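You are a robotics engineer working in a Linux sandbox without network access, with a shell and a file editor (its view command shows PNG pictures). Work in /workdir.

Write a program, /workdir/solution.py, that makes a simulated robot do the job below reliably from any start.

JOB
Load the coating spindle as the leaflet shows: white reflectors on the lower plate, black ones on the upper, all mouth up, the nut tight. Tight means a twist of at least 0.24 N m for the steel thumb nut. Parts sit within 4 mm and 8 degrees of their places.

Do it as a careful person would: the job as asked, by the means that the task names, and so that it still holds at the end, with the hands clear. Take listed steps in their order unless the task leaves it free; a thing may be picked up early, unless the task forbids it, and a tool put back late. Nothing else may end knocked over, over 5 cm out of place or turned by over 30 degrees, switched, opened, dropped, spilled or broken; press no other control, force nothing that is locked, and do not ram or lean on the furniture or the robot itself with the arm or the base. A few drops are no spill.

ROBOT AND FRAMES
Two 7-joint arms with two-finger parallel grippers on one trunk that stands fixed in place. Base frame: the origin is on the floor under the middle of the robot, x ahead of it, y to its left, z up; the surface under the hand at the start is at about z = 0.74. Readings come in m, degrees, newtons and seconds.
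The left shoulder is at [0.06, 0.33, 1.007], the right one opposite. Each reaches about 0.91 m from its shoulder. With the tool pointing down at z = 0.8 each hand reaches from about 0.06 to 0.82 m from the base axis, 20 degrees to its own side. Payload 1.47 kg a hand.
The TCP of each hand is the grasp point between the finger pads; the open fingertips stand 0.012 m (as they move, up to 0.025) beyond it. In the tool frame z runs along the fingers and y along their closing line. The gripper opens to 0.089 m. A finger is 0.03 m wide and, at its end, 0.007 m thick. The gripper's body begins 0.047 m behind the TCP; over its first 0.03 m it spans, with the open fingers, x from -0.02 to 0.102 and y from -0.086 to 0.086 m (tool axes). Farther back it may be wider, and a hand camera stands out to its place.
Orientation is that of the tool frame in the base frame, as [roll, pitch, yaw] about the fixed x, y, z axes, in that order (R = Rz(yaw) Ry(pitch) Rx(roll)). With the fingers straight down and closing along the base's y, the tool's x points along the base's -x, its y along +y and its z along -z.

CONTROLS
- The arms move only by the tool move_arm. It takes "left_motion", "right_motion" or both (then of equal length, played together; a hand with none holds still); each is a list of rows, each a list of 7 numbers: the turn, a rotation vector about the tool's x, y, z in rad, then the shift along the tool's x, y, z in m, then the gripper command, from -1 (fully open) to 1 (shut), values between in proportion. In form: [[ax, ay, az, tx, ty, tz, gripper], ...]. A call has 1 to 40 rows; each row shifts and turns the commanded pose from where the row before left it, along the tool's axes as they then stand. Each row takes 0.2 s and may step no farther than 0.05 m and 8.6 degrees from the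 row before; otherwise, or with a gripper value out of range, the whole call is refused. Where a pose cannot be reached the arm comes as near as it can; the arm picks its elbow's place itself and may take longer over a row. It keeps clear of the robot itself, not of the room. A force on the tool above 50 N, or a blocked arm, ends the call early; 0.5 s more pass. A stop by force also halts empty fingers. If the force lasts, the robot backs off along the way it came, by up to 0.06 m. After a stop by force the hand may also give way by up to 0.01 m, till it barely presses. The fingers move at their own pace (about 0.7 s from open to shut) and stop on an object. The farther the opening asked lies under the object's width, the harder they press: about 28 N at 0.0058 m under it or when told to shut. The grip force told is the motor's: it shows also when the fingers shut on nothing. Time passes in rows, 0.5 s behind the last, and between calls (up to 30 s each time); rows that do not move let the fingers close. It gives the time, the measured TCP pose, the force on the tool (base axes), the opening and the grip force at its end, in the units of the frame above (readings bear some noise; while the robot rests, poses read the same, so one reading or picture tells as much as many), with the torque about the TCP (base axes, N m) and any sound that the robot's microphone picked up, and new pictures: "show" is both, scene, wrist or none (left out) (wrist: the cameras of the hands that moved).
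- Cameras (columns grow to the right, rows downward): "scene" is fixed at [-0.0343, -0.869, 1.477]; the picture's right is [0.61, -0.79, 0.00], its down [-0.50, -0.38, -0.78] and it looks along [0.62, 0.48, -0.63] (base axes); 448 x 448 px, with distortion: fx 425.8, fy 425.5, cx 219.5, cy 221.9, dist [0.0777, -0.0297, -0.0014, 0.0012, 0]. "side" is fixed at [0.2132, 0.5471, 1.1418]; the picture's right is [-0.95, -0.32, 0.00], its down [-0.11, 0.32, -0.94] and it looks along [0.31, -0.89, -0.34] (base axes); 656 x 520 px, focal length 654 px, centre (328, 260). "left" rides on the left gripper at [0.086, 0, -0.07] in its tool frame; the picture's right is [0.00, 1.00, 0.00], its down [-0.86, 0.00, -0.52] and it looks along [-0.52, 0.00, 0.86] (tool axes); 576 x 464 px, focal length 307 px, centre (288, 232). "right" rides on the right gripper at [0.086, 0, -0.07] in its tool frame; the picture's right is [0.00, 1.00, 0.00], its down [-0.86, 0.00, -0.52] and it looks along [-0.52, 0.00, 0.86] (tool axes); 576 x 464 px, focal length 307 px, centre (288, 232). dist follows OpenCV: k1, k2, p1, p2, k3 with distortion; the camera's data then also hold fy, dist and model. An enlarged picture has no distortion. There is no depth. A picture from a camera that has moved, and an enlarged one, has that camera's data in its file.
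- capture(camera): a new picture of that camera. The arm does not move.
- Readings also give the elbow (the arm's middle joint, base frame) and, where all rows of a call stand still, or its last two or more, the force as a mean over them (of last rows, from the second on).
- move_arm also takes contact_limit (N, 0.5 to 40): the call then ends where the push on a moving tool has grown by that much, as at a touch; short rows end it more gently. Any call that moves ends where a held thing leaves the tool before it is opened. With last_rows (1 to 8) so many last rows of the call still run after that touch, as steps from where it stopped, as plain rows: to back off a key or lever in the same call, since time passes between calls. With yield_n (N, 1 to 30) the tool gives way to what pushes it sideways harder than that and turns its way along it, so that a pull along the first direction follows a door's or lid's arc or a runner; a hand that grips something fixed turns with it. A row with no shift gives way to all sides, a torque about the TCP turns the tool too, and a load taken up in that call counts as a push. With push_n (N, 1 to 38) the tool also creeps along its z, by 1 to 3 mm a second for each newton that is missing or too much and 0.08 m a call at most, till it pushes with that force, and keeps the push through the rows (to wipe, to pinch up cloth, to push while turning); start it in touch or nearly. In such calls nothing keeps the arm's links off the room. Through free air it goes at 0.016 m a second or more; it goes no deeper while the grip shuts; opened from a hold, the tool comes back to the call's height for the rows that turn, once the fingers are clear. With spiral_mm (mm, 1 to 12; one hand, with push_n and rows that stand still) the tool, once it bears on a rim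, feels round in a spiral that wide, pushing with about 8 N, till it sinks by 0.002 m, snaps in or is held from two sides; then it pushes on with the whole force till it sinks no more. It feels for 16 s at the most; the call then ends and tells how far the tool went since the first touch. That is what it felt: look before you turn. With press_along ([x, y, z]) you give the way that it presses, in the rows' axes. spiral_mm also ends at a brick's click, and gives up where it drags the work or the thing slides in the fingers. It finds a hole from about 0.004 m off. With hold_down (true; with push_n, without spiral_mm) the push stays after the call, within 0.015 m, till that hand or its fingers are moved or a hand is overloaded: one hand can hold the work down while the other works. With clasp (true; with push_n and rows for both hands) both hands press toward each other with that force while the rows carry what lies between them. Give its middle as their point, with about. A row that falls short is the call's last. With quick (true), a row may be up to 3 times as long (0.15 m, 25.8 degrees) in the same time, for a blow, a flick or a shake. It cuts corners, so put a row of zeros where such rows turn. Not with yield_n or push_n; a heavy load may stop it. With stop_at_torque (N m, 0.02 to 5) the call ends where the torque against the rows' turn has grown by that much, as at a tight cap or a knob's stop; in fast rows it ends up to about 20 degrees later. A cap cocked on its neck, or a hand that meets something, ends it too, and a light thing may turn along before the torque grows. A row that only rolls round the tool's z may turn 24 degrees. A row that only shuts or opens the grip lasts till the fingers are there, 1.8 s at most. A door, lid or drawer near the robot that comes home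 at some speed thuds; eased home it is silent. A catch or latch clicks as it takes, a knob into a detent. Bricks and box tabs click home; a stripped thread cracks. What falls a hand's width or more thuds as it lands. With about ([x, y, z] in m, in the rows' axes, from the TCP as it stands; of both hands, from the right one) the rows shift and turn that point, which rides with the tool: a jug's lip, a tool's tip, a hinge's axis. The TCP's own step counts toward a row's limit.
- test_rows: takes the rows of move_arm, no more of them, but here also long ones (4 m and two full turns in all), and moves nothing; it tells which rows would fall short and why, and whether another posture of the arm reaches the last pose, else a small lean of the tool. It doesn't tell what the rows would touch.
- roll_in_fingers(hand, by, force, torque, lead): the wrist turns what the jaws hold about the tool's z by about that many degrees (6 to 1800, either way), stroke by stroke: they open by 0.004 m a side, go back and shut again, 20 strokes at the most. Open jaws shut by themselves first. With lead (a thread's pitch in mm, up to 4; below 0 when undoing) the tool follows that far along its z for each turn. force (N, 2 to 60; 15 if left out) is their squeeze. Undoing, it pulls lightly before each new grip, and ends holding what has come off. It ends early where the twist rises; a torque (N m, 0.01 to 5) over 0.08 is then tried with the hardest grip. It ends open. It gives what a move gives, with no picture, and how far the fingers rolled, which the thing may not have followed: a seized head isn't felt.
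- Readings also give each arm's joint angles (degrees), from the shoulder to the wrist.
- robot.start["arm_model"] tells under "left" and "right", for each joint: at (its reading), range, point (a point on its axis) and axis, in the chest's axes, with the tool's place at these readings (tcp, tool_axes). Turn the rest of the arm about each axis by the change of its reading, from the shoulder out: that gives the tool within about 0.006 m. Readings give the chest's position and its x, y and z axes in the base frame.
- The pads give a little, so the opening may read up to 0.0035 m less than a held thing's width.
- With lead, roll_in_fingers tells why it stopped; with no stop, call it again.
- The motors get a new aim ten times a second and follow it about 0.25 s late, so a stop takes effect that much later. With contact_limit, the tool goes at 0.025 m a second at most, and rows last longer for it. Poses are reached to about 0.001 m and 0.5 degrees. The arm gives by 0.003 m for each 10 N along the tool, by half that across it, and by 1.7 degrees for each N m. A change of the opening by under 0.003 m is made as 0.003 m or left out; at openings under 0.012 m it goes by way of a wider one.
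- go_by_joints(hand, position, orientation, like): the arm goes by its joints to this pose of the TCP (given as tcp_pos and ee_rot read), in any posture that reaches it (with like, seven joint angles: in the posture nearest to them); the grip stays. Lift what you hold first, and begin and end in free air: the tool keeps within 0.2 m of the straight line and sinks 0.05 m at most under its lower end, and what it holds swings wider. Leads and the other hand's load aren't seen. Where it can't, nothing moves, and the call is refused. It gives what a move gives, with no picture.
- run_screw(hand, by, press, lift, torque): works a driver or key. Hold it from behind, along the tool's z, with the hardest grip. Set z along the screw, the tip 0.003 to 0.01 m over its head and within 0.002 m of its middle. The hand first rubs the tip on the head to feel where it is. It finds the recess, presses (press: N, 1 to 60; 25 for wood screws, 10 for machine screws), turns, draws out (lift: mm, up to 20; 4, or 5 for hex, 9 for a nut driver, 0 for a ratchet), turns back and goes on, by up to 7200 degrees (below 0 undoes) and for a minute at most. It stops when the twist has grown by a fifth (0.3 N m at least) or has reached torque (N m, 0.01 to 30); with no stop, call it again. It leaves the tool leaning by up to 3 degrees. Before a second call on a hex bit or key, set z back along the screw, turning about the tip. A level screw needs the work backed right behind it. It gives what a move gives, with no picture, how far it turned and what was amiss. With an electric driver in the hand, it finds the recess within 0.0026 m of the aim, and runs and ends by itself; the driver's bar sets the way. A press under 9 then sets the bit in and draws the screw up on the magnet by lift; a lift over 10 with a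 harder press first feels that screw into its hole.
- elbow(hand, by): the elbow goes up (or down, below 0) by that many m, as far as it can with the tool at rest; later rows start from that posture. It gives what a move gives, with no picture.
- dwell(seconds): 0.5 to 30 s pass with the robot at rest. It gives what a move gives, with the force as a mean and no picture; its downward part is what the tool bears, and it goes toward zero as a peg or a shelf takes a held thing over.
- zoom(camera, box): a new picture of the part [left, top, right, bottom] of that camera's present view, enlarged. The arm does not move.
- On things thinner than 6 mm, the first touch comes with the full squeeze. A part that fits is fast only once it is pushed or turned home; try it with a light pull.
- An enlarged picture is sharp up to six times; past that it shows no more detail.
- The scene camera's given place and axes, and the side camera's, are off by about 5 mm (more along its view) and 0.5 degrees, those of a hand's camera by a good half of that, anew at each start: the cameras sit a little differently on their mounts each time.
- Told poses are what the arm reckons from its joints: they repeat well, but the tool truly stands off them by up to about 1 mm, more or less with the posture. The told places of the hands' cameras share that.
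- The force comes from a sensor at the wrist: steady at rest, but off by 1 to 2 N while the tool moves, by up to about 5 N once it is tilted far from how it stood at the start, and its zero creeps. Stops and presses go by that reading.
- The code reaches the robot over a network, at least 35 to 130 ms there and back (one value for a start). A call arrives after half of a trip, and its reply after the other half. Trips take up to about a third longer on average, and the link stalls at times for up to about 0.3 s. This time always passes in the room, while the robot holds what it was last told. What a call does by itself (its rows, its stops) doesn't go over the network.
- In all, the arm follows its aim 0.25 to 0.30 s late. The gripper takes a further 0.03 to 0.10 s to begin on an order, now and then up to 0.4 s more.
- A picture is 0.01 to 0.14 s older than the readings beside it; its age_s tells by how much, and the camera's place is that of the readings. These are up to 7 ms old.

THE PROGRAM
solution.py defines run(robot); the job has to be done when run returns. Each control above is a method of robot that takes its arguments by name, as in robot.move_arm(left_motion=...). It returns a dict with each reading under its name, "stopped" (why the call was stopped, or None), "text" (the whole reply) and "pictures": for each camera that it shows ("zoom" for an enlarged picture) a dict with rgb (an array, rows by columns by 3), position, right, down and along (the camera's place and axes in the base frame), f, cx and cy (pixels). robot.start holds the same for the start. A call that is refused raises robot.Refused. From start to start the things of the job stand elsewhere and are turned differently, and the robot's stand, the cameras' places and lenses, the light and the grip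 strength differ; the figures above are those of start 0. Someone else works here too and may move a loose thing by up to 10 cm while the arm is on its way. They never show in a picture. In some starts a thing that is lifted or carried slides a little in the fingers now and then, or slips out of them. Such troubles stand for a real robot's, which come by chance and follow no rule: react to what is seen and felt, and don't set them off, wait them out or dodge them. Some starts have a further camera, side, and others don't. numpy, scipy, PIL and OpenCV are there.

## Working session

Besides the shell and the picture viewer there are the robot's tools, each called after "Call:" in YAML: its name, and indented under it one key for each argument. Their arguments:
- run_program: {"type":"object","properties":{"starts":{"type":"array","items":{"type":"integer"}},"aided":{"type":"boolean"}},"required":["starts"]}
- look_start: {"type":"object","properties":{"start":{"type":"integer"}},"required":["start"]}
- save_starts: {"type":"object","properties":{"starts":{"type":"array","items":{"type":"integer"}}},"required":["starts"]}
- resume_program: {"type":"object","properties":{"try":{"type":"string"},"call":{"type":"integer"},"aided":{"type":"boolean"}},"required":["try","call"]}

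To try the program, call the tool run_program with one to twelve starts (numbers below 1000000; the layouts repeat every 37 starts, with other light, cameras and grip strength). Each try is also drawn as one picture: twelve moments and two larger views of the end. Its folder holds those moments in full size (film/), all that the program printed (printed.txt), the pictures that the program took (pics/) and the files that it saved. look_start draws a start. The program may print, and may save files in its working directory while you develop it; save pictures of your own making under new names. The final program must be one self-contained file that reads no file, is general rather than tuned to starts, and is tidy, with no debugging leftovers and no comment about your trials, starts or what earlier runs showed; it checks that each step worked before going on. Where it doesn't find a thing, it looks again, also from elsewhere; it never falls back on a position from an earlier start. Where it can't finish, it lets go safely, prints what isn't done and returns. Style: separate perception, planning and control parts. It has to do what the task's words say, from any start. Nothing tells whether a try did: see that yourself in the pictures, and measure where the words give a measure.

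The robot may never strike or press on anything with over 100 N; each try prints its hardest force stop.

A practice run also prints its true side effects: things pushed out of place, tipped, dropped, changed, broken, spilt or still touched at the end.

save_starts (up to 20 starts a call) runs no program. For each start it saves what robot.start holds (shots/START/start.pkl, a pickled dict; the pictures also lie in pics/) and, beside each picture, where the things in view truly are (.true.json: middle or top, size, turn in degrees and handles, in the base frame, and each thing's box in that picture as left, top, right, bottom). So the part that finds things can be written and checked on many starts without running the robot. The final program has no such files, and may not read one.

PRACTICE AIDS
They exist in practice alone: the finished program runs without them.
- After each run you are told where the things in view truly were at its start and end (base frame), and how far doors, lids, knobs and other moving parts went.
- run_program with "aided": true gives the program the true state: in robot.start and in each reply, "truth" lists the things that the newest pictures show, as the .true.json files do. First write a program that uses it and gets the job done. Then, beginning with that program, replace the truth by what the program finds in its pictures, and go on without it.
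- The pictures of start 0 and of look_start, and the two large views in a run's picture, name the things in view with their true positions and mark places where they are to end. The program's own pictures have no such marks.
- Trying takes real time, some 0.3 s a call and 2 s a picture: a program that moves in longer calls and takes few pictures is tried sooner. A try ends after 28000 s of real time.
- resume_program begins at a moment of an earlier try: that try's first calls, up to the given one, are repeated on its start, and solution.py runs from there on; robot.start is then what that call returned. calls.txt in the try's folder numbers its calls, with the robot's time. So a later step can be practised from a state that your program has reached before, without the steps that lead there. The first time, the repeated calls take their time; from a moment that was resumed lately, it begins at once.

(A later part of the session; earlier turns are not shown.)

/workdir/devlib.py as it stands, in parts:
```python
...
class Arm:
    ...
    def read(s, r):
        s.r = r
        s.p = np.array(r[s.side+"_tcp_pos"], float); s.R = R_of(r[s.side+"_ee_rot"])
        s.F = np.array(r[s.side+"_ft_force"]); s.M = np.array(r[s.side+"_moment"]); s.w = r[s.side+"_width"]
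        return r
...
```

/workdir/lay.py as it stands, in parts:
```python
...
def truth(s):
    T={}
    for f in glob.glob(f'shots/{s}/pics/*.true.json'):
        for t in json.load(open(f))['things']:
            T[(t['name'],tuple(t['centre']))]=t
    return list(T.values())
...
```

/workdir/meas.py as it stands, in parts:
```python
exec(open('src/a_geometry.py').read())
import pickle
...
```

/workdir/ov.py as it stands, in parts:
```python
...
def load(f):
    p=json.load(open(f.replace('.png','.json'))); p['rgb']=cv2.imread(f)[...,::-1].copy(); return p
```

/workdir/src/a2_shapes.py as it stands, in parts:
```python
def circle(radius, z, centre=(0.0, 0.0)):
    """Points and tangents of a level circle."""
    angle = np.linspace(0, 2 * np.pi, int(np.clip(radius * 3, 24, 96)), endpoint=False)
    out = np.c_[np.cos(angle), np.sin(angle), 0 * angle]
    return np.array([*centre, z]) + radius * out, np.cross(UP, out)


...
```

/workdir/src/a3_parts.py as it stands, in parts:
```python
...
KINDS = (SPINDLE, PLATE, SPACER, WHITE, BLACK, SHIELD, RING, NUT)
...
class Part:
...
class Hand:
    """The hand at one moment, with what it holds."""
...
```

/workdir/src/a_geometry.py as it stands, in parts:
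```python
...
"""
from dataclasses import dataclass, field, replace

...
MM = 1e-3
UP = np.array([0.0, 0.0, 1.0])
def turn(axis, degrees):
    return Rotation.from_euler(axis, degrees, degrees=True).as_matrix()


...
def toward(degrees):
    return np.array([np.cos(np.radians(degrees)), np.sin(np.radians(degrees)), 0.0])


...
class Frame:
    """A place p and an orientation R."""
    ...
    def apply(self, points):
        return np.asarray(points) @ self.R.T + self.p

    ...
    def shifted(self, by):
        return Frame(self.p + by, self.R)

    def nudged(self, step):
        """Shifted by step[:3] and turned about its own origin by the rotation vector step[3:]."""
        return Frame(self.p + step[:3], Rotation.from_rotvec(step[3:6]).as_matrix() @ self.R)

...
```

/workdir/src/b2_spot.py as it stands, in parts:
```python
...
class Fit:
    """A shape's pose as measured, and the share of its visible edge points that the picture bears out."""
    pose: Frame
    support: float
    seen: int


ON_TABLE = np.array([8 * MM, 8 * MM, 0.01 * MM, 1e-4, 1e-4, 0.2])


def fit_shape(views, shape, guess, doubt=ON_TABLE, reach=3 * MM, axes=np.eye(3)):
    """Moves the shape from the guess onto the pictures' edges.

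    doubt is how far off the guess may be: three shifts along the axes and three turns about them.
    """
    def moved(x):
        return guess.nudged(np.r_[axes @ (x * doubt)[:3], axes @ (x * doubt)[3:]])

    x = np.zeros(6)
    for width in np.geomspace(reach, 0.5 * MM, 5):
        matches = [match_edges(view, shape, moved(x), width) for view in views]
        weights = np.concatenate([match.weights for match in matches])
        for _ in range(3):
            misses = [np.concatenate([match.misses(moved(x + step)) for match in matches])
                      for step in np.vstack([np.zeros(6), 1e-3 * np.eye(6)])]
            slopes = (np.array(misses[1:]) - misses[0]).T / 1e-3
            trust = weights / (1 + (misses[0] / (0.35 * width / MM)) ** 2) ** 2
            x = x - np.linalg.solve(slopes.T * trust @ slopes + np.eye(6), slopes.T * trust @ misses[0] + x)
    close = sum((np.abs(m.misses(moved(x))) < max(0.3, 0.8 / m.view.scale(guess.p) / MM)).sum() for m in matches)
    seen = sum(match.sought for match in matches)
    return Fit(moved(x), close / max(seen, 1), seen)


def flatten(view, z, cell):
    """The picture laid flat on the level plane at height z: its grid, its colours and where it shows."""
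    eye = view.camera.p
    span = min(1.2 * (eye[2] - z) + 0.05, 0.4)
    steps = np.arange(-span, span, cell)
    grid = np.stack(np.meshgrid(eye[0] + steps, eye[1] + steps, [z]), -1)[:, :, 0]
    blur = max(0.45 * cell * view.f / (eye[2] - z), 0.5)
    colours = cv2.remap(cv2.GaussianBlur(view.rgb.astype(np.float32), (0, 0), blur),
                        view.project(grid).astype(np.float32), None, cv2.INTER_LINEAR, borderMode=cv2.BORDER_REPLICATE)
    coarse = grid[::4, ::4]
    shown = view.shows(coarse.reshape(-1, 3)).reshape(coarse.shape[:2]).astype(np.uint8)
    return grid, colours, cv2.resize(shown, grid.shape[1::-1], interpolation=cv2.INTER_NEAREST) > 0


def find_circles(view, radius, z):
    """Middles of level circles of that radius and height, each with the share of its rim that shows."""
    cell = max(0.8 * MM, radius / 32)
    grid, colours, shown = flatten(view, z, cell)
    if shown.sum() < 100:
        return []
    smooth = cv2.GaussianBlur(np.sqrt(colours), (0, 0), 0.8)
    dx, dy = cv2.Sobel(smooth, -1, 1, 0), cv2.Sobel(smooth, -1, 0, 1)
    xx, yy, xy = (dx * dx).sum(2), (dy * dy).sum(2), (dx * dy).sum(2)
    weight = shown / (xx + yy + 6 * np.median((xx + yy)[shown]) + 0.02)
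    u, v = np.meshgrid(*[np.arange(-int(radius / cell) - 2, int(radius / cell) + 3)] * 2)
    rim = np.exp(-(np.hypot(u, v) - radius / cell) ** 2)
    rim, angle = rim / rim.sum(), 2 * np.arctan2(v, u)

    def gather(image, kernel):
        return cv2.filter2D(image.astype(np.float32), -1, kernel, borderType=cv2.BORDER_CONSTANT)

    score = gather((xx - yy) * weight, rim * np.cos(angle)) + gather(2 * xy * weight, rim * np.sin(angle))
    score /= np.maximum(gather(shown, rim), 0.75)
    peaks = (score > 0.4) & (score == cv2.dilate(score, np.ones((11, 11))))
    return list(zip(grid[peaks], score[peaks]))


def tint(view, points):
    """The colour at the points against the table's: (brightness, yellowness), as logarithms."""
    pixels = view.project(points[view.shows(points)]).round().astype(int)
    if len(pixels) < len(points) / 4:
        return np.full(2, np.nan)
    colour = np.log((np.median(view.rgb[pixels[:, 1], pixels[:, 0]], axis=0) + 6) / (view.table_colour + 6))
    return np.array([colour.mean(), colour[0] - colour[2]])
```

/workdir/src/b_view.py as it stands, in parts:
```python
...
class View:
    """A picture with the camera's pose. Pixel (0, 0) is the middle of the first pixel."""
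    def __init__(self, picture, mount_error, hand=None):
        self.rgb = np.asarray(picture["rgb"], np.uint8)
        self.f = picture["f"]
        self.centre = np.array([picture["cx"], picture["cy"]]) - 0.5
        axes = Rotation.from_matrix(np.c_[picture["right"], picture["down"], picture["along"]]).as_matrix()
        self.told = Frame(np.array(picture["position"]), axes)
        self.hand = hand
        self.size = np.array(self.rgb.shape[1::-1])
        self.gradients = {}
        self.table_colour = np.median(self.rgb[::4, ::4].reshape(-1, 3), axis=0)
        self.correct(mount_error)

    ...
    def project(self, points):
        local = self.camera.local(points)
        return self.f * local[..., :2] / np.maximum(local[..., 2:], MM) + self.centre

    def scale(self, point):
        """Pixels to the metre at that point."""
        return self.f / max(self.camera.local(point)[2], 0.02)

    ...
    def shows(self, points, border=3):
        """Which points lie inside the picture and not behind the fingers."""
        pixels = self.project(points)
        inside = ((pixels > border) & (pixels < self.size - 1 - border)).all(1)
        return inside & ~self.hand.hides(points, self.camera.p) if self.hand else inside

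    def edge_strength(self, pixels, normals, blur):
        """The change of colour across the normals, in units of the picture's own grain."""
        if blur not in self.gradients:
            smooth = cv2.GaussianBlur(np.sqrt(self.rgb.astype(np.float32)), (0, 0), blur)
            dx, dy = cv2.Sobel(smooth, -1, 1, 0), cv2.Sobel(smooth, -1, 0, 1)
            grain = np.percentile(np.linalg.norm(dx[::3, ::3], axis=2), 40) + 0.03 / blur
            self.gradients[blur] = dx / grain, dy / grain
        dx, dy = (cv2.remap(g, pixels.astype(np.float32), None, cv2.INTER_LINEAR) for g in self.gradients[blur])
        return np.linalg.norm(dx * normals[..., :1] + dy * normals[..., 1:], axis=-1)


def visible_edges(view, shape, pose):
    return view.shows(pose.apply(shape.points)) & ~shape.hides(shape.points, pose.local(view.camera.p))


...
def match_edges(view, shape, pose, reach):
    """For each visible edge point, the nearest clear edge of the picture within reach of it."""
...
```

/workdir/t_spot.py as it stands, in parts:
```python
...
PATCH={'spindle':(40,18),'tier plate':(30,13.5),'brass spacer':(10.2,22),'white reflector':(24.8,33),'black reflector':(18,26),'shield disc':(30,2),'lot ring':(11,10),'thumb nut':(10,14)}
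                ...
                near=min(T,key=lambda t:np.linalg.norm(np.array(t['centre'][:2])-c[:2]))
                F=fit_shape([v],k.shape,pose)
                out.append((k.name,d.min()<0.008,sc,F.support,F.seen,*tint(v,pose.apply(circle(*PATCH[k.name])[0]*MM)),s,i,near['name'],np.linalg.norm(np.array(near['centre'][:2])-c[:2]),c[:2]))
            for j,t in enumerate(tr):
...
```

View /workdir/start0/pics/000_side.png

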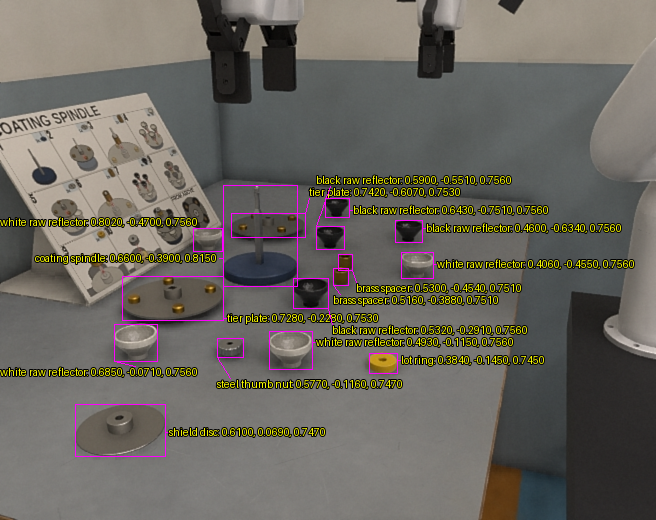

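```bash
cd /workdir && python3 - <<'E'
s=open('src/b_view.py').read()
s=s.replace("""        self.table_colour = np.median(self.rgb[::4, ::4].reshape(-1, 3), axis=0)
""","""        self.table_colour = np.median(self.rgb[:self.size[1] * 5 // 8:4, ::4].reshape(-1, 3), axis=0)
""")
old=s[s.index("    def edge_strength"):s.index("def visible_edges")]
new='''    def edge_strength(self, pixels, normals, blur, levelled=False):
        """The change of colour across the normals: in units of the grain, or levelled to 0..1."""
        if blur not in self.gradients:
            smooth = cv2.GaussianBlur(np.sqrt(self.rgb.astype(np.float32)), (0, 0), blur)
            dx, dy = cv2.Sobel(smooth, -1, 1, 0), cv2.Sobel(smooth, -1, 0, 1)
            grain = np.percentile(np.linalg.norm(dx[::3, ::3], axis=2), 40) + 0.03 / blur
            strongest = cv2.dilate(np.sqrt((dx * dx + dy * dy).sum(2)), np.ones((5, 5)))
            self.gradients[blur] = dx / grain, dy / grain, strongest / grain
        dx, dy, strongest = (cv2.remap(image, pixels.astype(np.float32), None, cv2.INTER_LINEAR)
                             for image in self.gradients[blur])
        strength = np.linalg.norm(dx * normals[..., :1] + dy * normals[..., 1:], axis=-1)
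        return (strength / (strongest + 3)) ** 2 if levelled else strength

    def tint(self, points):
        """The colour at the points against the table's, in logarithms: brightness and yellowness."""
        pixels = self.project(points[self.shows(points)]).round().astype(int)
        if len(pixels) < len(points) / 3:
            return np.nan, np.nan
        colour = np.log((np.median(self.rgb[pixels[:, 1], pixels[:, 0]], axis=0) + 6) / (self.table_colour + 6))
        return colour.mean(), colour[0] - colour[2]


'''
s=s.replace(old,new)
open('src/b_view.py','w').write(s)

s=open('src/b2_spot.py').read()
s=s[:s.index("def tint")].rstrip()+"\n"
s=s.replace('''ON_TABLE = np.array([8 * MM, 8 * MM, 0.01 * MM, 1e-4, 1e-4, 0.2])


def fit_shape(views, shape, guess, doubt=ON_TABLE, reach=3 * MM, axes=np.eye(3)):''','''def best_shift(view, shape, pose, reach, axes=np.eye(3)):
    """The pose, shifted within reach along the first two axes, at which most edges meet the picture's."""
    seen = visible_edges(view, shape, pose)
    if not seen.any():
        return pose, 0.0
    points = pose.apply(shape.points[seen])
    normals = view.normals(points, shape.tangents[seen] @ pose.R.T)
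    span = reach * view.scale(pose.p)
    steps = np.linspace(-reach, reach, 2 * int(np.clip(span, 3, 14)) + 1)
    shifts = np.stack(np.meshgrid(steps, steps), -1).reshape(-1, 2) @ axes[:, :2].T
    pixels = view.project(points + shifts[:, None])
    score = view.edge_strength(pixels, normals, 0.9 if span < 16 else 1.6, levelled=True).mean(1)
    return pose.shifted(shifts[score.argmax()]), score.max()


def best_yaw(view, shape, pose, reach):
    """The same for a shape with a square's symmetry, which may be turned any way."""
    turned = [Frame(pose.p, turn("z", yaw) @ pose.R) for yaw in range(-45, 45, 3)]
    return max((best_shift(view, shape, each, reach) for each in turned), key=lambda found: found[1])


def fit_shape(view, shape, guess, doubt, reach=1.2 * MM, axes=np.eye(3)):''')
old=s[s.index("    x = np.zeros(6)"):s.index("def flatten")]
new='''    x = np.zeros(6)
    for width in np.geomspace(reach, 0.5 * MM, 4):
        match = match_edges(view, shape, moved(x), width)
        for _ in range(3):
            misses = match.misses(moved(x))
            slopes = np.array([match.misses(moved(x + step)) - misses for step in 1e-3 * np.eye(6)]) / 1e-3
            trust = 10 * match.weights / (1 + (misses / (0.5 * width / MM)) ** 2) ** 2
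            x = x - np.linalg.solve(slopes * trust @ slopes.T + np.eye(6), slopes * trust @ misses + x)
    close = np.abs(match.misses(moved(x))) < max(0.3, 0.8 / view.scale(guess.p) / MM)
    return Fit(moved(x), close.sum() / max(match.sought, 1), match.sought)


'''
s=s.replace(old,new)
s+='''

def looks_like(view, kind, pose):
    """Whether the colours at that place suit the kind."""
    def tint(radius, z):
        return view.tint(pose.apply(circle(radius, z)[0] * MM))

    if kind is SPINDLE:
        return tint(40, 18)[1] < -0.18
    if kind is PLATE:
        pegs = view.tint(pose.apply((PEGS[:, None] + circle(4, 8.5)[0] * MM).reshape(-1, 3)))
        return pegs[1] > 0.5 and abs(tint(30, 13.5)[1]) < 0.35
    if kind is SPACER:
        return tint(10.2, 22)[1] > 0.45 and tint(15, 22)[1] < 0.6 * tint(10.2, 22)[1]
    if kind is RING:
        return min(tint(8, 10)[1], tint(14.5, 10)[1]) > 0.6
    if kind is BLACK:
        return tint(20, 33)[0] < -0.68
    if kind is WHITE:
        return tint(20, 33)[0] >= -0.68 and abs(tint(20, 33)[1]) < 0.35
    top, hole = tint(9, 14), tint(2, 14)
    return abs(top[1]) < 0.35 and top[0] > -0.9 and hole[0] < top[0] - 0.15


UPRIGHT = np.array([5 * MM, 5 * MM, 0.01 * MM, 1e-5, 1e-5, 0.1])


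def fit_upright(view, kind, place):
    """A part of that kind standing near that place."""
    pose, _ = best_shift(view, kind.shape, Frame(place), 6 * MM)
    if kind is PLATE:
        pose, _ = best_yaw(view, kind.shape, pose, 1.5 * MM)
    return fit_shape(view, kind.shape, pose, UPRIGHT)
'''
open('src/b2_spot.py','w').write(s)
s=open('t_spot.py').read()
s=s.replace("F=fit_shape([v],k.shape,pose)","F=fit_upright(v,k,pose.p); pose=F.pose\n                d=np.linalg.norm(tr-pose.p[:2],axis=1) if len(tr) else d\n                if k is SPINDLE and not len(tr) and looks_like(v,k,pose): continue\n                if not looks_like(v,k,pose):\n                    if d.min()<0.008: print('COLOUR',s,i,k.name,sc,F.support,F.seen)\n                    continue\n                if d.min()<0.008 and v.shows(pose.apply(circle(*k.outline)[0]*MM)).mean()<0.7: continue\n                sc2=best_shift(v,k.shape,pose,0.3*MM)[1]")
s=s.replace("*tint(v,pose.apply(circle(*PATCH[k.name])[0]*MM))","sc2,d.min()*1000")
open('t_spot.py','w').write(s)
E
python3 t_spot.py
```

```text
COLOUR 0 4 thumb nut 0.47488517 0.25 92
0 16 2.195314645767212
COLOUR 1 0 tier plate 0.42733172 0.4482758620689655 29
1 16 2.3660573959350586
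COLOUR 3 2 lot ring 0.4819158 0.3023255813953488 43
COLOUR 3 4 tier plate 0.44186136 0.4339622641509434 53
3 15 2.343365430831909
COLOUR 4 2 white reflector 0.5920399 0.7184466019417476 103
4 15 2.2920005321502686
12 16 2.25876784324646
COLOUR 22 2 black reflector 0.4882473 0.6455696202531646 79
COLOUR 22 3 lot ring 0.44735408 0.8787878787878788 33
MISS 22 5 thumb nut [ 0.756 -0.342] 1.0
22 16 2.156447649002075
spindle 8 min [  0.73   0.58 181.     0.35   1.8 ] med [  0.8    0.69 215.     0.43   2.26] max [  0.84   0.77 223.     0.47   4.47]
   false 1
      [ 0.41  0.36 80.    0.37 11.  ] (1, 3, 'coating spindle') 0.016 [ 0.67 -0.33]
tier plate 24 min [  0.55   0.62 221.     0.47   0.73] med [  0.83   0.79 343.5    0.53   2.34] max [  0.93   0.87 363.     0.6    5.17]
   false 1
      [  0.44   0.36 161.     0.22  12.13] (12, 0, 'tier plate') 0.016 [ 0.65 -0.58]
brass spacer 22 min [ 0.77  0.62 99.    0.46  0.46] med [  0.93   0.82 104.     0.51   2.38] max [  0.99   0.91 105.     0.59   5.84]
   false 53
      [  0.77   0.47  68.     0.28 140.02] (1, 5, 'tier plate') 0.052 [ 0.7  -0.14]
      [  0.66   0.54  68.     0.31 118.97] (12, 0, 'tier plate') 0.061 [ 0.62 -0.62]
      [  0.61   0.5  105.     0.25  62.62] (1, 4, 'lot ring') 0.012 [ 0.57 -0.22]
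      [  0.63   0.45  56.     0.3  101.98] (12, 0, 'tier plate') 0.059 [ 0.63 -0.54]
      [  0.64   0.43  56.     0.26 216.09] (1, 5, 'tier plate') 0.048 [ 0.77 -0.14]
      [  0.58   0.46 103.     0.25 331.85] (4, 2, 'white raw reflector') 0.093 [ 0.81 -0.34]
white reflector 45 min [  0.55   0.4  158.     0.35   0.15] med [  0.92   0.78 205.     0.48   2.05] max [  0.97   0.96 211.     0.57   5.53]
   false 132
      [  0.55   0.48 141.     0.27 459.57] (3, 3, 'brass spacer') 0.232 [ 0.97 -0.23]
      [  0.43   0.61 110.     0.27 224.84] (0, 1, 'white raw reflector') 0.224 [ 1.02 -0.51]
      [  0.55   0.47 141.     0.27 459.42] (3, 3, 'brass spacer') 0.225 [ 0.96 -0.23]
      [  0.58   0.43 145.     0.25 183.34] (1, 3, 'white raw reflector') 0.18 [ 0.96 -0.22]
      [  0.51   0.48 156.     0.23 352.8 ] (1, 2, 'black raw reflector') 0.179 [ 0.95 -0.4 ]
      [  0.53   0.45 152.     0.24 374.14] (22, 2, 'brass spacer') 0.174 [ 0.95 -0.43]
black reflector 31 min [  0.84   0.44 160.     0.37   0.5 ] med [  0.94   0.6  208.     0.52   2.75] max [  0.98   0.82 212.     0.67   4.46]
   false 8
      [  0.51   0.45 130.     0.28  10.7 ] (1, 3, 'black raw reflector') 0.012 [ 0.78 -0.32]
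      [  0.63   0.33 163.     0.27   8.52] (1, 5, 'black raw reflector') 0.009 [ 0.44 -0.53]
      [  0.44   0.4  108.     0.32  13.18] (0, 4, 'black raw reflector') 0.015 [ 0.54 -0.28]
      [  0.47   0.36 112.     0.35 227.92] (12, 3, 'white raw reflector') 0.029 [ 0.47 -0.13]
      [  0.42   0.36 157.     0.22 243.62] (3, 0, 'black raw reflector') 0.239 [ 0.2  -0.67]
      [  0.42   0.34 157.     0.22 264.56] (22, 0, 'black raw reflector') 0.265 [ 0.2  -0.67]
shield disc 9 min [  0.76   0.63 136.     0.41   0.56] med [  0.82   0.76 158.     0.46   2.52] max [  0.98   0.93 158.     0.64   6.31]
   false 13
      [  0.42   0.41 158.     0.21 392.85] (4, 1, 'white raw reflector') 0.109 [ 0.84 -0.41]
      [  0.41   0.41 117.     0.23 585.06] (3, 1, 'brass spacer') 0.134 [ 0.89 -0.36]
      [  0.45   0.34 158.     0.21 118.73] (1, 4, 'white raw reflector') 0.012 [ 0.53 -0.05]
      [  0.41   0.37 158.     0.19 262.97] (3, 5, 'white raw reflector') 0.015 [ 0.51 -0.14]
      [  0.42   0.37  84.     0.26 399.33] (4, 1, 'white raw reflector') 0.2 [ 0.93 -0.37]
      [  0.42   0.35 158.     0.18 687.16] (1, 2, 'tier plate') 0.189 [ 0.89 -0.51]
lot ring 11 min [  0.96   0.66 112.     0.56   0.56] med [  0.97   0.79 124.     0.62   2.42] max [  0.99   0.89 125.     0.69   5.89]
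   false 11
      [ 0.83  0.51 90.    0.33 69.47] (1, 3, 'brass spacer') 0.004 [ 0.56 -0.16]
      [  0.66   0.42 125.     0.24 354.2 ] (3, 3, 'brass spacer') 0.002 [ 0.76 -0.33]
      [  0.58   0.46 125.     0.25 358.82] (3, 5, 'brass spacer') 0.004 [ 0.76 -0.33]
      [  0.52   0.39 120.     0.22 431.08] (22, 5, 'brass spacer') 0.003 [ 0.78 -0.48]
      [  0.48   0.42  38.     0.27 174.68] (22, 2, 'tier plate') 0.064 [ 0.64 -0.12]
      [  0.53   0.36 100.     0.25 370.31] (1, 2, 'brass spacer') 0.0 [ 0.59 -0.59]
thumb nut 15 min [ 0.52  0.64 80.    0.4   0.62] med [ 0.89  0.77 92.    0.55  2.32] max [ 0.95  0.96 94.    0.64  5.13]
   false 252
      [  0.74   0.6   92.     0.3  351.63] (12, 3, 'tier plate') 0.007 [ 0.8  -0.04]
      [  0.7    0.59  92.     0.29 477.4 ] (1, 1, 'tier plate') 0.006 [ 0.7  -0.52]
      [  0.71   0.58  92.     0.3  636.6 ] (3, 1, 'tier plate') 0.005 [ 0.73 -0.53]
      [  0.77   0.53  92.     0.32 246.43] (3, 3, 'tier plate') 0.004 [ 0.68 -0.14]
      [  0.8    0.51  92.     0.3  393.87] (22, 4, 'shield disc') 0.006 [ 0.57 -0.  ]
      [  0.74   0.54  92.     0.28 258.39] (1, 4, 'shield disc') 0.004 [0.52 0.07]
```

```bash
cd /workdir && python3 - <<'E'
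s=open('src/b2_spot.py').read()
s=s.replace('''    """A shape's pose as measured, and the share of its visible edge points that the picture bears out."""
    pose: Frame
    support: float
    seen: int
''','''    """A shape's pose as measured, and how well the picture bears out its visible edges, from 0 to 1."""
    pose: Frame
    score: float
    seen: int
''')
s=s.replace('''    close = np.abs(match.misses(moved(x))) < max(0.3, 0.8 / view.scale(guess.p) / MM)
    return Fit(moved(x), close.sum() / max(match.sought, 1), match.sought)
''','''    return Fit(moved(x), edge_score(view, shape, moved(x)), match.sought)
''')
s=s.replace('''def best_yaw(''','''def edge_score(view, shape, pose):
    """How well the picture shows the shape's visible edges at that pose, from 0 to 1."""
    seen = visible_edges(view, shape, pose)
    if not seen.any():
        return 0.0
    points = pose.apply(shape.points[seen])
    normals = view.normals(points, shape.tangents[seen] @ pose.R.T)
    slack = np.linspace(-0.2 * MM, 0.2 * MM, 7)[:, None, None] * view.scale(pose.p)
    return float(view.edge_strength(view.project(points) + slack * normals, normals, 0.9, levelled=True).max(0).mean())


def best_yaw(''')
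s=s.replace("peaks = (score > 0.4)","peaks = (score > 0.45)")
s=s.replace("    return list(zip(grid[peaks], score[peaks]))","    return list(grid[peaks])")
s=s.replace('"""Middles of level circles of that radius and height, each with the share of its rim that shows."""','"""The middles of what may be level circles of that radius and height."""')
s+='''

def in_plain_view(view, scene, kind, place):
    """Whether most of the outline of such a part would show, standing there."""
    outline = place + circle(*kind.outline)[0][::3] * MM
    shown = view.shows(outline)
    return shown.mean() > 0.75 and (shown & ~scene.hides(outline, view.camera.p)).mean() > 0.75


def spot_parts(view, scene):
    """The parts that stand upright on the table in this view."""
    found = []
    for kind in KINDS if scene.spindle is None else KINDS[1:]:
        radius, height = np.array(kind.outline) * MM
        for middle in find_circles(view, radius, scene.table + height):
            place = middle - height * UP
            if scene.is_free(place) and in_plain_view(view, scene, kind, place):
                fit = fit_upright(view, kind, place)
                if fit.score > 0.36 and looks_like(view, kind, fit.pose):
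                    found.append(Part(kind, fit.pose, fit.score))
    kept = []
    for part in sorted(found, key=lambda each: -each.score):
        if not any(part.overlaps(other) for other in kept):
            kept.append(part)
    return kept


def update_scene(scene, view):
    """Brings the loose parts up to date with a view; tells whether any has come or gone."""
    spotted, before = spot_parts(view, scene), list(scene.loose)
    for part in before:
        again = [new for new in spotted if new.kind is part.kind and new.distance(part.pose.p) < 12 * MM]
        if again:
            spotted.remove(again[0])
            part.pose, part.score = again[0].pose, max(part.score, again[0].score)
            part.sightings.append(Sighting.of(view, part.pose.p + part.kind.outline[1] * MM * UP))
        elif in_plain_view(view, scene, part.kind, part.pose.p):
            fit = fit_upright(view, part.kind, part.pose.p)
            if fit.score < 0.28 or any(new.overlaps(part) for new in spotted):
                scene.loose.remove(part)
    for new in spotted:
        if all(new.score > old.score for old in scene.loose if old.overlaps(new)):
            new.sightings.append(Sighting.of(view, new.pose.p + new.kind.outline[1] * MM * UP))
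            scene.loose = [old for old in scene.loose if not old.overlaps(new)] + [new]
    return scene.loose != before


def find_leaflet(views, table):
    """The middle of the leaflet's white lower edge, with x pointing behind it; None if it isn't seen."""
    cell = 2 * MM
    grid = np.stack(np.meshgrid(np.arange(0.4, 1.15, cell), np.arange(-1.0, 0.6, cell), [table]), -1)[:, :, 0]
    steps, counts = np.zeros(grid.shape[:2], np.float32), np.zeros(grid.shape[:2], np.float32)
    for view in views:
        shown = view.shows(grid[::4, ::4].reshape(-1, 3), 12).reshape(grid[::4, ::4].shape[:2]).astype(np.uint8)
        shown = cv2.resize(shown, grid.shape[1::-1], interpolation=cv2.INTER_NEAREST)
        white = cv2.remap(np.log(view.rgb.min(2) + np.float32(6)), view.project(grid).astype(np.float32), None,
                          cv2.INTER_LINEAR)
        beyond = np.maximum(np.roll(white, -1, 1), np.roll(white, -2, 1))
        before = np.maximum(np.roll(white, 2, 1), np.roll(white, 6, 1))
        steps += shown * (np.clip(beyond - before, 0, 0.25) / 0.25 - 0.3)
        counts += shown
    steps /= np.maximum(counts, 1)
    best, leaflet = 0.35, None
    for yaw in np.arange(-20, 20.1, 0.5):
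        half = (LEAFLET_WIDTH / 2 / cell * toward(yaw + 90)[:2]).round().astype(int)
        line = cv2.line(np.zeros((241, 241), np.float32), tuple(120 - half), tuple(120 + half), 1)
        score = cv2.filter2D(steps, -1, line / line.sum(), borderType=cv2.BORDER_CONSTANT)
        if score.max() > best:
            best, leaflet = score.max(), Frame(grid.reshape(-1, 3)[score.argmax()], turn("z", yaw))
    return leaflet


@dataclass
class Sighting:
    """Where a camera, at its told pose, saw a point at a known height."""
    told: Frame
    slope: np.ndarray
    height: float
    doubt: float

    @classmethod
    def of(cls, view, point):
        local = view.camera.local(point)
        return cls(view.told, local[:2] / local[2], point[2], np.hypot(0.25 / view.f, 0.05 * MM / local[2]))


def calibrate(parts):
    """How the camera sits off its told place, from parts seen from several sides; also sets their places."""
    marks = [(i, sighting) for i, part in enumerate(parts) for sighting in part.sightings]
    index = np.array([i for i, _ in marks])
    eyes, axes = np.array([s.told.p for _, s in marks]), np.array([s.told.R for _, s in marks])
    slopes, heights, doubts = (np.array([getattr(s, name) for _, s in marks]) for name in ("slope", "height", "doubt"))
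    station = np.unique(eyes.round(3), axis=0, return_inverse=True)[1].ravel()
    places = np.array([part.pose.p[:2] for part in parts])
    mount_doubt = np.r_[[3 * MM] * 3, [np.radians(0.4)] * 3]

    def unpack(x):
        shifts, arm_errors = np.split(x[7:], [2 * len(parts)])
        return x[:6] * mount_doubt, x[6] * MM, shifts.reshape(-1, 2) * 0.02, arm_errors.reshape(-1, 3) * 0.4 * MM

    def misses(x):
        mount, rise, shifts, arm_errors = unpack(x)
        points = np.c_[(places + shifts)[index], heights + rise]
        local = Frame(np.zeros(3)).nudged(mount).local(np.einsum("ni,nij->nj", points - eyes - arm_errors[station], axes))
        off = ((local[:, :2] / local[:, 2:] - slopes) / doubts[:, None]).ravel()
        return np.r_[2 * np.sign(off) * np.sqrt(np.log1p((off / 2) ** 2)), x]

    mount, _, shifts, _ = unpack(least_squares(misses, np.zeros(7 + 2 * len(parts) + 3 * (station.max() + 1))).x)
    for part, place in zip(parts, places + shifts):
        part.pose = Frame(np.r_[place, part.pose.p[2]], part.pose.R)
    return mount
'''
open('src/b2_spot.py','w').write(s)

s=open('src/a3_parts.py').read()
s=s.replace('''    pose: Frame

    def columns(self):''','''    pose: Frame
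    score: float = 1.0
    sightings: list = field(default_factory=list)

    def distance(self, point):
        return float(np.linalg.norm((self.pose.p - point)[:2]))

    def overlaps(self, other):
        return self.distance(other.pose.p) < self.kind.shape.radius + other.kind.shape.radius - 8 * MM

    def columns(self):''')
s+='''

LEAFLET_WIDTH, LEAFLET_DEPTH, LEAFLET_HEIGHT, LEAFLET_SLOPE = 0.436, 0.2, 0.27, np.tan(np.radians(59))


class Scene:
    """What stands on the table. All of it counts as solid from its top down to the table."""

    def __init__(self, table):
        self.table = table
        self.leaflet = None
        self.spindle = None
        self.loaded = []
        self.loose = []

    def changed(self, without=(), loaded=()):
        other = copy(self)
        other.loose = [part for part in self.loose if part not in without]
        other.loaded = [part for part in self.loaded if part not in without] + list(loaded)
        return other

    def fixtures(self):
        return [self.spindle] + self.loaded if self.spindle else []

    def ground(self, points, margin, parts=None):
        """The height of what stands under each point or within the margin beside it."""
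        x, y = points[..., 0].astype(np.float32), points[..., 1].astype(np.float32)
        height = np.zeros_like(x)
        if self.leaflet:
            u, v = np.moveaxis(self.leaflet.local(points)[..., :2], -1, 0)
            over = (u > -margin) & (u < LEAFLET_DEPTH + margin) & (np.abs(v) < LEAFLET_WIDTH / 2 + margin)
            height[over] = self.table + np.minimum((u[over] + margin / 2) * LEAFLET_SLOPE, LEAFLET_HEIGHT)
        low, high = np.array([x.min(), y.min()]) - margin, np.array([x.max(), y.max()]) + margin
        for part in self.fixtures() + self.loose if parts is None else parts:
            if part.distance(np.r_[np.clip(part.pose.p[:2], low, high), 0]) < part.kind.shape.radius:
                for cx, cy, radius, top in part.columns().astype(np.float32):
                    over = (x - cx) ** 2 + (y - cy) ** 2 < (radius + margin) ** 2
                    height[over] = np.maximum(height[over], top)
        return height

    def lift(self, points, margin):
        """By how much each set of points has to rise to clear all things by the margin (below 0: it does)."""
        return (self.ground(points, margin) + margin - points[..., 2]).max(-1)

    def is_free(self, place):
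        """Whether neither the spindle nor the leaflet stands there."""
        return self.ground(place[None], 0.0, self.fixtures()[:1])[0] == 0

    def hides(self, points, eye):
        """Which points the spindle, its load or the leaflet hide from the eye."""
        rays = points[:, None] + np.linspace(0.03, 0.9, 40)[:, None] * (eye - points)[:, None]
        return (self.ground(rays, 0.0, self.fixtures()) > rays[..., 2]).any(1)
'''
open('src/a3_parts.py','w').write(s)
s=open('src/a_geometry.py').read()
s=s.replace("from dataclasses import","from copy import copy\nfrom dataclasses import")
open('src/a_geometry.py','w').write(s)
E
cat > t_survey.py <<'E'
import pickle,sys,time,lay
for f in "a_geometry a2_shapes a3_parts b_view b2_spot".split(): exec(open(f'src/{f}.py').read())
NAME={'spindle':'coating spindle','tier plate':'tier plate','brass spacer':'brass spacer','white reflector':'white raw reflector','black reflector':'black raw reflector','shield disc':'shield disc','lot ring':'lot ring','thumb nut':'steel thumb nut'}
np.set_printoptions(precision=2,suppress=True,linewidth=150)
for s in (0,1,3,4,12,22):
    S=pickle.load(open(f'runs/010_start{s}/S.pkl','rb')); T=lay.truth(s); t0=time.time()
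    V=[View(x['pic'],np.zeros(6),Hand(Frame(x['p'],x['R']),x['w'])) for x in S]
    sc=Scene(0.74); sc.leaflet=find_leaflet(V,0.74); t1=time.time()
    for v in V: update_scene(sc,v)
    t2=time.time(); m=calibrate(sc.loose)
    print(s,'leaf',sc.leaflet.p*1000,sc.leaflet.yaw,[sum(p.kind is k for p in sc.loose) for k in KINDS],'mount',m[:3]*1000,np.degrees(m[3:]),np.diff([t0,t1,t2,time.time()]))
    E=[]
    for p in sc.loose:
        tr=np.array([t['centre'][:2] for t in T if t['name']==NAME[p.kind.name]]+[[9,9]]); d=p.pose.p[:2]-tr; d=d[np.linalg.norm(d,axis=1).argmin()]*1000
        if abs(d).max()<20: E.append(d)
        else: print('  ?',p.kind.name,p.pose.p,p.score)
    print('   err',np.mean(E,0),np.std(E,0),np.abs(E).max(0),'score',np.array([p.score for p in sc.loose]),[len(p.sightings) for p in sc.loose])
E
python3 t_survey.py
```

```text
0 leaf [ 400. -654.  740.] 0.0 [1, 2, 1, 3, 2, 1, 1, 1] mount [-2.76 -3.02  1.12] [-0.13  0.03 -0.4 ] [ 1.06 10.8   0.05]
   err [0.85 1.27] [0.44 0.78] [1.42 2.38] score [0.63 0.48 0.47 0.63 0.5  0.53 0.65 0.59 0.55 0.69 0.65 0.54] [1, 2, 1, 3, 2, 2, 2, 3, 2, 2, 1, 1]
1 leaf [ 400. -654.  740.] 0.0 [1, 2, 1, 4, 3, 1, 1, 1] mount [-0.48 -0.81  1.04] [0.19 0.22 0.08] [ 1.01 10.86  0.03]
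   err [ 0.41 -0.22] [0.44 0.3 ] [1.34 0.9 ] score [0.59 0.51 0.7  0.64 0.67 0.58 0.55 0.5  0.57 0.62 0.5  0.64 0.61 0.6 ] [2, 1, 2, 3, 2, 2, 2, 2, 3, 1, 1, 1, 1, 1]
3 leaf [ 400. -654.  740.] 0.0 [1, 2, 1, 4, 0, 1, 1, 1] mount [0.87 0.81 3.86] [ 0.26  0.13 -0.2 ] [ 1.05 10.75  0.07]
  ? spindle [ 0.66 -0.34  0.74] 0.48345059090038744
   err [ 0.39 -0.85] [0.9  0.73] [2.51 2.24] score [0.6  0.56 0.56 0.48 0.72 0.59 0.58 0.53 0.51 0.51 0.48] [4, 2, 2, 2, 2, 2, 1, 3, 1, 1, 1]
4 leaf [ 400. -654.  740.] 0.0 [1, 2, 1, 4, 1, 1, 1, 1] mount [ 0.41 -2.53  0.79] [-0.32  0.26  0.19] [ 0.97 10.22  0.07]
  ? spindle [ 0.61 -0.39  0.74] 0.4909963875717583
   err [1.34 0.75] [0.24 0.45] [1.71 1.6 ] score [0.45 0.64 0.58 0.6  0.6  0.49 0.73 0.68 0.54 0.56 0.55 0.53] [1, 2, 3, 2, 3, 2, 1, 1, 2, 1, 1, 1]
12 leaf [ 400. -654.  740.] 0.0 [1, 2, 1, 4, 2, 1, 1, 1] mount [-1.79  0.63  2.62] [-0.25  0.15  0.04] [0.96 9.73 0.02]
   err [0.37 0.35] [0.38 0.35] [1.19 1.07] score [0.56 0.66 0.62 0.61 0.65 0.57 0.51 0.68 0.58 0.58 0.56 0.52 0.38] [1, 3, 2, 2, 2, 3, 1, 1, 2, 1, 1, 1, 1]
22 leaf [ 400. -654.  740.] 0.0 [1, 2, 2, 4, 1, 1, 1, 0] mount [ 2.58 -0.29  1.09] [ 0.17 -0.13 -0.22] [ 0.97 10.37  0.02]
   err [0.17 0.43] [0.61 0.49] [1.02 1.22] score [0.62 0.56 0.55 0.48 0.59 0.65 0.57 0.46 0.49 0.66 0.57 0.53] [1, 2, 2, 2, 2, 2, 2, 1, 2, 1, 1, 1]
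```

```bash
cd /workdir && python3 - <<'E'
s=open('src/b2_spot.py').read()
s=s.replace('''        beyond = np.maximum(np.roll(white, -1, 1), np.roll(white, -2, 1))
        before = np.maximum(np.roll(white, 2, 1), np.roll(white, 6, 1))
''','''        white = np.pad(white, ((0, 0), (6, 2)), mode="edge")
        beyond, before = np.maximum(white[:, 7:-1], white[:, 8:]), np.maximum(white[:, 4:-4], white[:, :-8])
''')
open('src/b2_spot.py','w').write(s)
E
python3 t_survey.py
```

```text
0 leaf [ 846. -396.  740.] 0.0 [1, 2, 2, 4, 4, 1, 1, 1] mount [-2.66 -3.24  1.08] [-0.12 -0.   -0.4 ] [ 1.01 10.67  0.09]
   err [0.99 1.23] [0.53 0.83] [1.67 2.63] score [0.67 0.54 0.5  0.63 0.48 0.63 0.5  0.53 0.65 0.59 0.55 0.69 0.65 0.55 0.54 0.47] [1, 2, 2, 1, 2, 3, 2, 2, 2, 3, 2, 2, 1, 1, 1, 1]
1 leaf [ 846. -338.  740.] 0.0 [1, 2, 2, 4, 4, 1, 1, 1] mount [-0.51 -1.06  1.01] [0.18 0.21 0.07] [ 0.98 10.68  0.04]
   err [ 0.44 -0.11] [0.38 0.28] [1.3  0.78] score [0.56 0.57 0.41 0.59 0.7  0.64 0.67 0.58 0.55 0.5  0.57 0.62 0.5  0.64 0.61 0.6 ] [2, 3, 1, 2, 2, 3, 2, 2, 2, 2, 3, 1, 1, 1, 1, 1]
3 leaf [ 850. -340.  740.] 0.5 [1, 2, 2, 4, 4, 1, 1, 1] mount [0.69 0.72 3.91] [ 0.22  0.14 -0.2 ] [ 1.07 11.05  0.07]
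  ? spindle [ 0.66 -0.34  0.74] 0.48345059090038744
   err [ 0.16 -0.61] [0.76 0.75] [2.35 2.34] score [0.65 0.63 0.63 0.53 0.6  0.56 0.56 0.48 0.72 0.59 0.58 0.53 0.51 0.63 0.51 0.48] [2, 1, 1, 1, 4, 2, 2, 2, 2, 2, 1, 3, 1, 1, 1, 1]
4 leaf [ 796. -392.  740.] 0.5 [1, 2, 2, 4, 4, 1, 1, 1] mount [ 0.26 -2.72  0.79] [-0.33  0.26  0.19] [ 1.06 10.85  0.1 ]
  ? spindle [ 0.61 -0.39  0.74] 0.4909963875717583
   err [1.36 0.72] [0.32 0.49] [1.99 1.75] score [0.58 0.54 0.5  0.45 0.64 0.58 0.6  0.6  0.49 0.73 0.68 0.54 0.56 0.55 0.53 0.48] [2, 1, 1, 1, 2, 3, 2, 3, 2, 1, 1, 2, 1, 1, 1, 1]
12 leaf [ 798. -394.  740.] 0.0 [1, 2, 2, 4, 4, 1, 1, 1] mount [-1.88  0.46  2.58] [-0.27  0.18  0.05] [ 1.06 10.27  0.06]
   err [0.37 0.35] [0.42 0.39] [1.28 1.1 ] score [0.57 0.62 0.56 0.66 0.62 0.61 0.65 0.48 0.57 0.51 0.68 0.58 0.58 0.56 0.52 0.46] [1, 2, 1, 3, 2, 2, 2, 2, 3, 1, 1, 2, 1, 1, 1, 1]
22 leaf [ 846. -364.  740.] -0.5 [1, 2, 2, 4, 4, 1, 1, 0] mount [ 2.07 -0.26  1.11] [ 0.2  -0.09 -0.23] [ 1.02 10.64  0.03]
   err [0.07 0.58] [0.46 0.46] [0.79 1.41] score [0.62 0.54 0.41 0.62 0.56 0.55 0.48 0.59 0.65 0.57 0.46 0.49 0.66 0.57 0.53] [2, 1, 1, 1, 2, 2, 2, 2, 2, 2, 1, 2, 1, 1, 1]
```

```bash
cd /workdir && cat > /tmp/l.py <<'E'
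import pickle
for f in "a_geometry a2_shapes a3_parts b_view b2_spot".split(): exec(open(f'src/{f}.py').read().replace("    best, leaflet = 0.35, None","    global ST; ST=steps\n    best, leaflet = 0.35, None"))
ims=[]
for s in (0,1,22,12):
    S=pickle.load(open(f'runs/010_start{s}/S.pkl','rb'))
    V=[View(x['pic'],np.zeros(6),Hand(Frame(x['p'],x['R']),x['w'])) for x in S]
    L=find_leaflet(V,0.74)
    im=cv2.cvtColor(((ST+0.3)*255).clip(0,255).astype(np.uint8),cv2.COLOR_GRAY2BGR)
    for e in (-1,1):
        p=L.apply([0,e*0.218,0]); cv2.circle(im,(int((p[0]-0.4)/0.002),int((p[1]+1)/0.002)),4,(0,0,255))
    ims.append(cv2.resize(im[100:560,100:330],None,fx=1.6,fy=1.6))
cv2.imwrite('m.png',np.hstack(ims))
E
python3 /tmp/l.py
```

```text
(no output)
```

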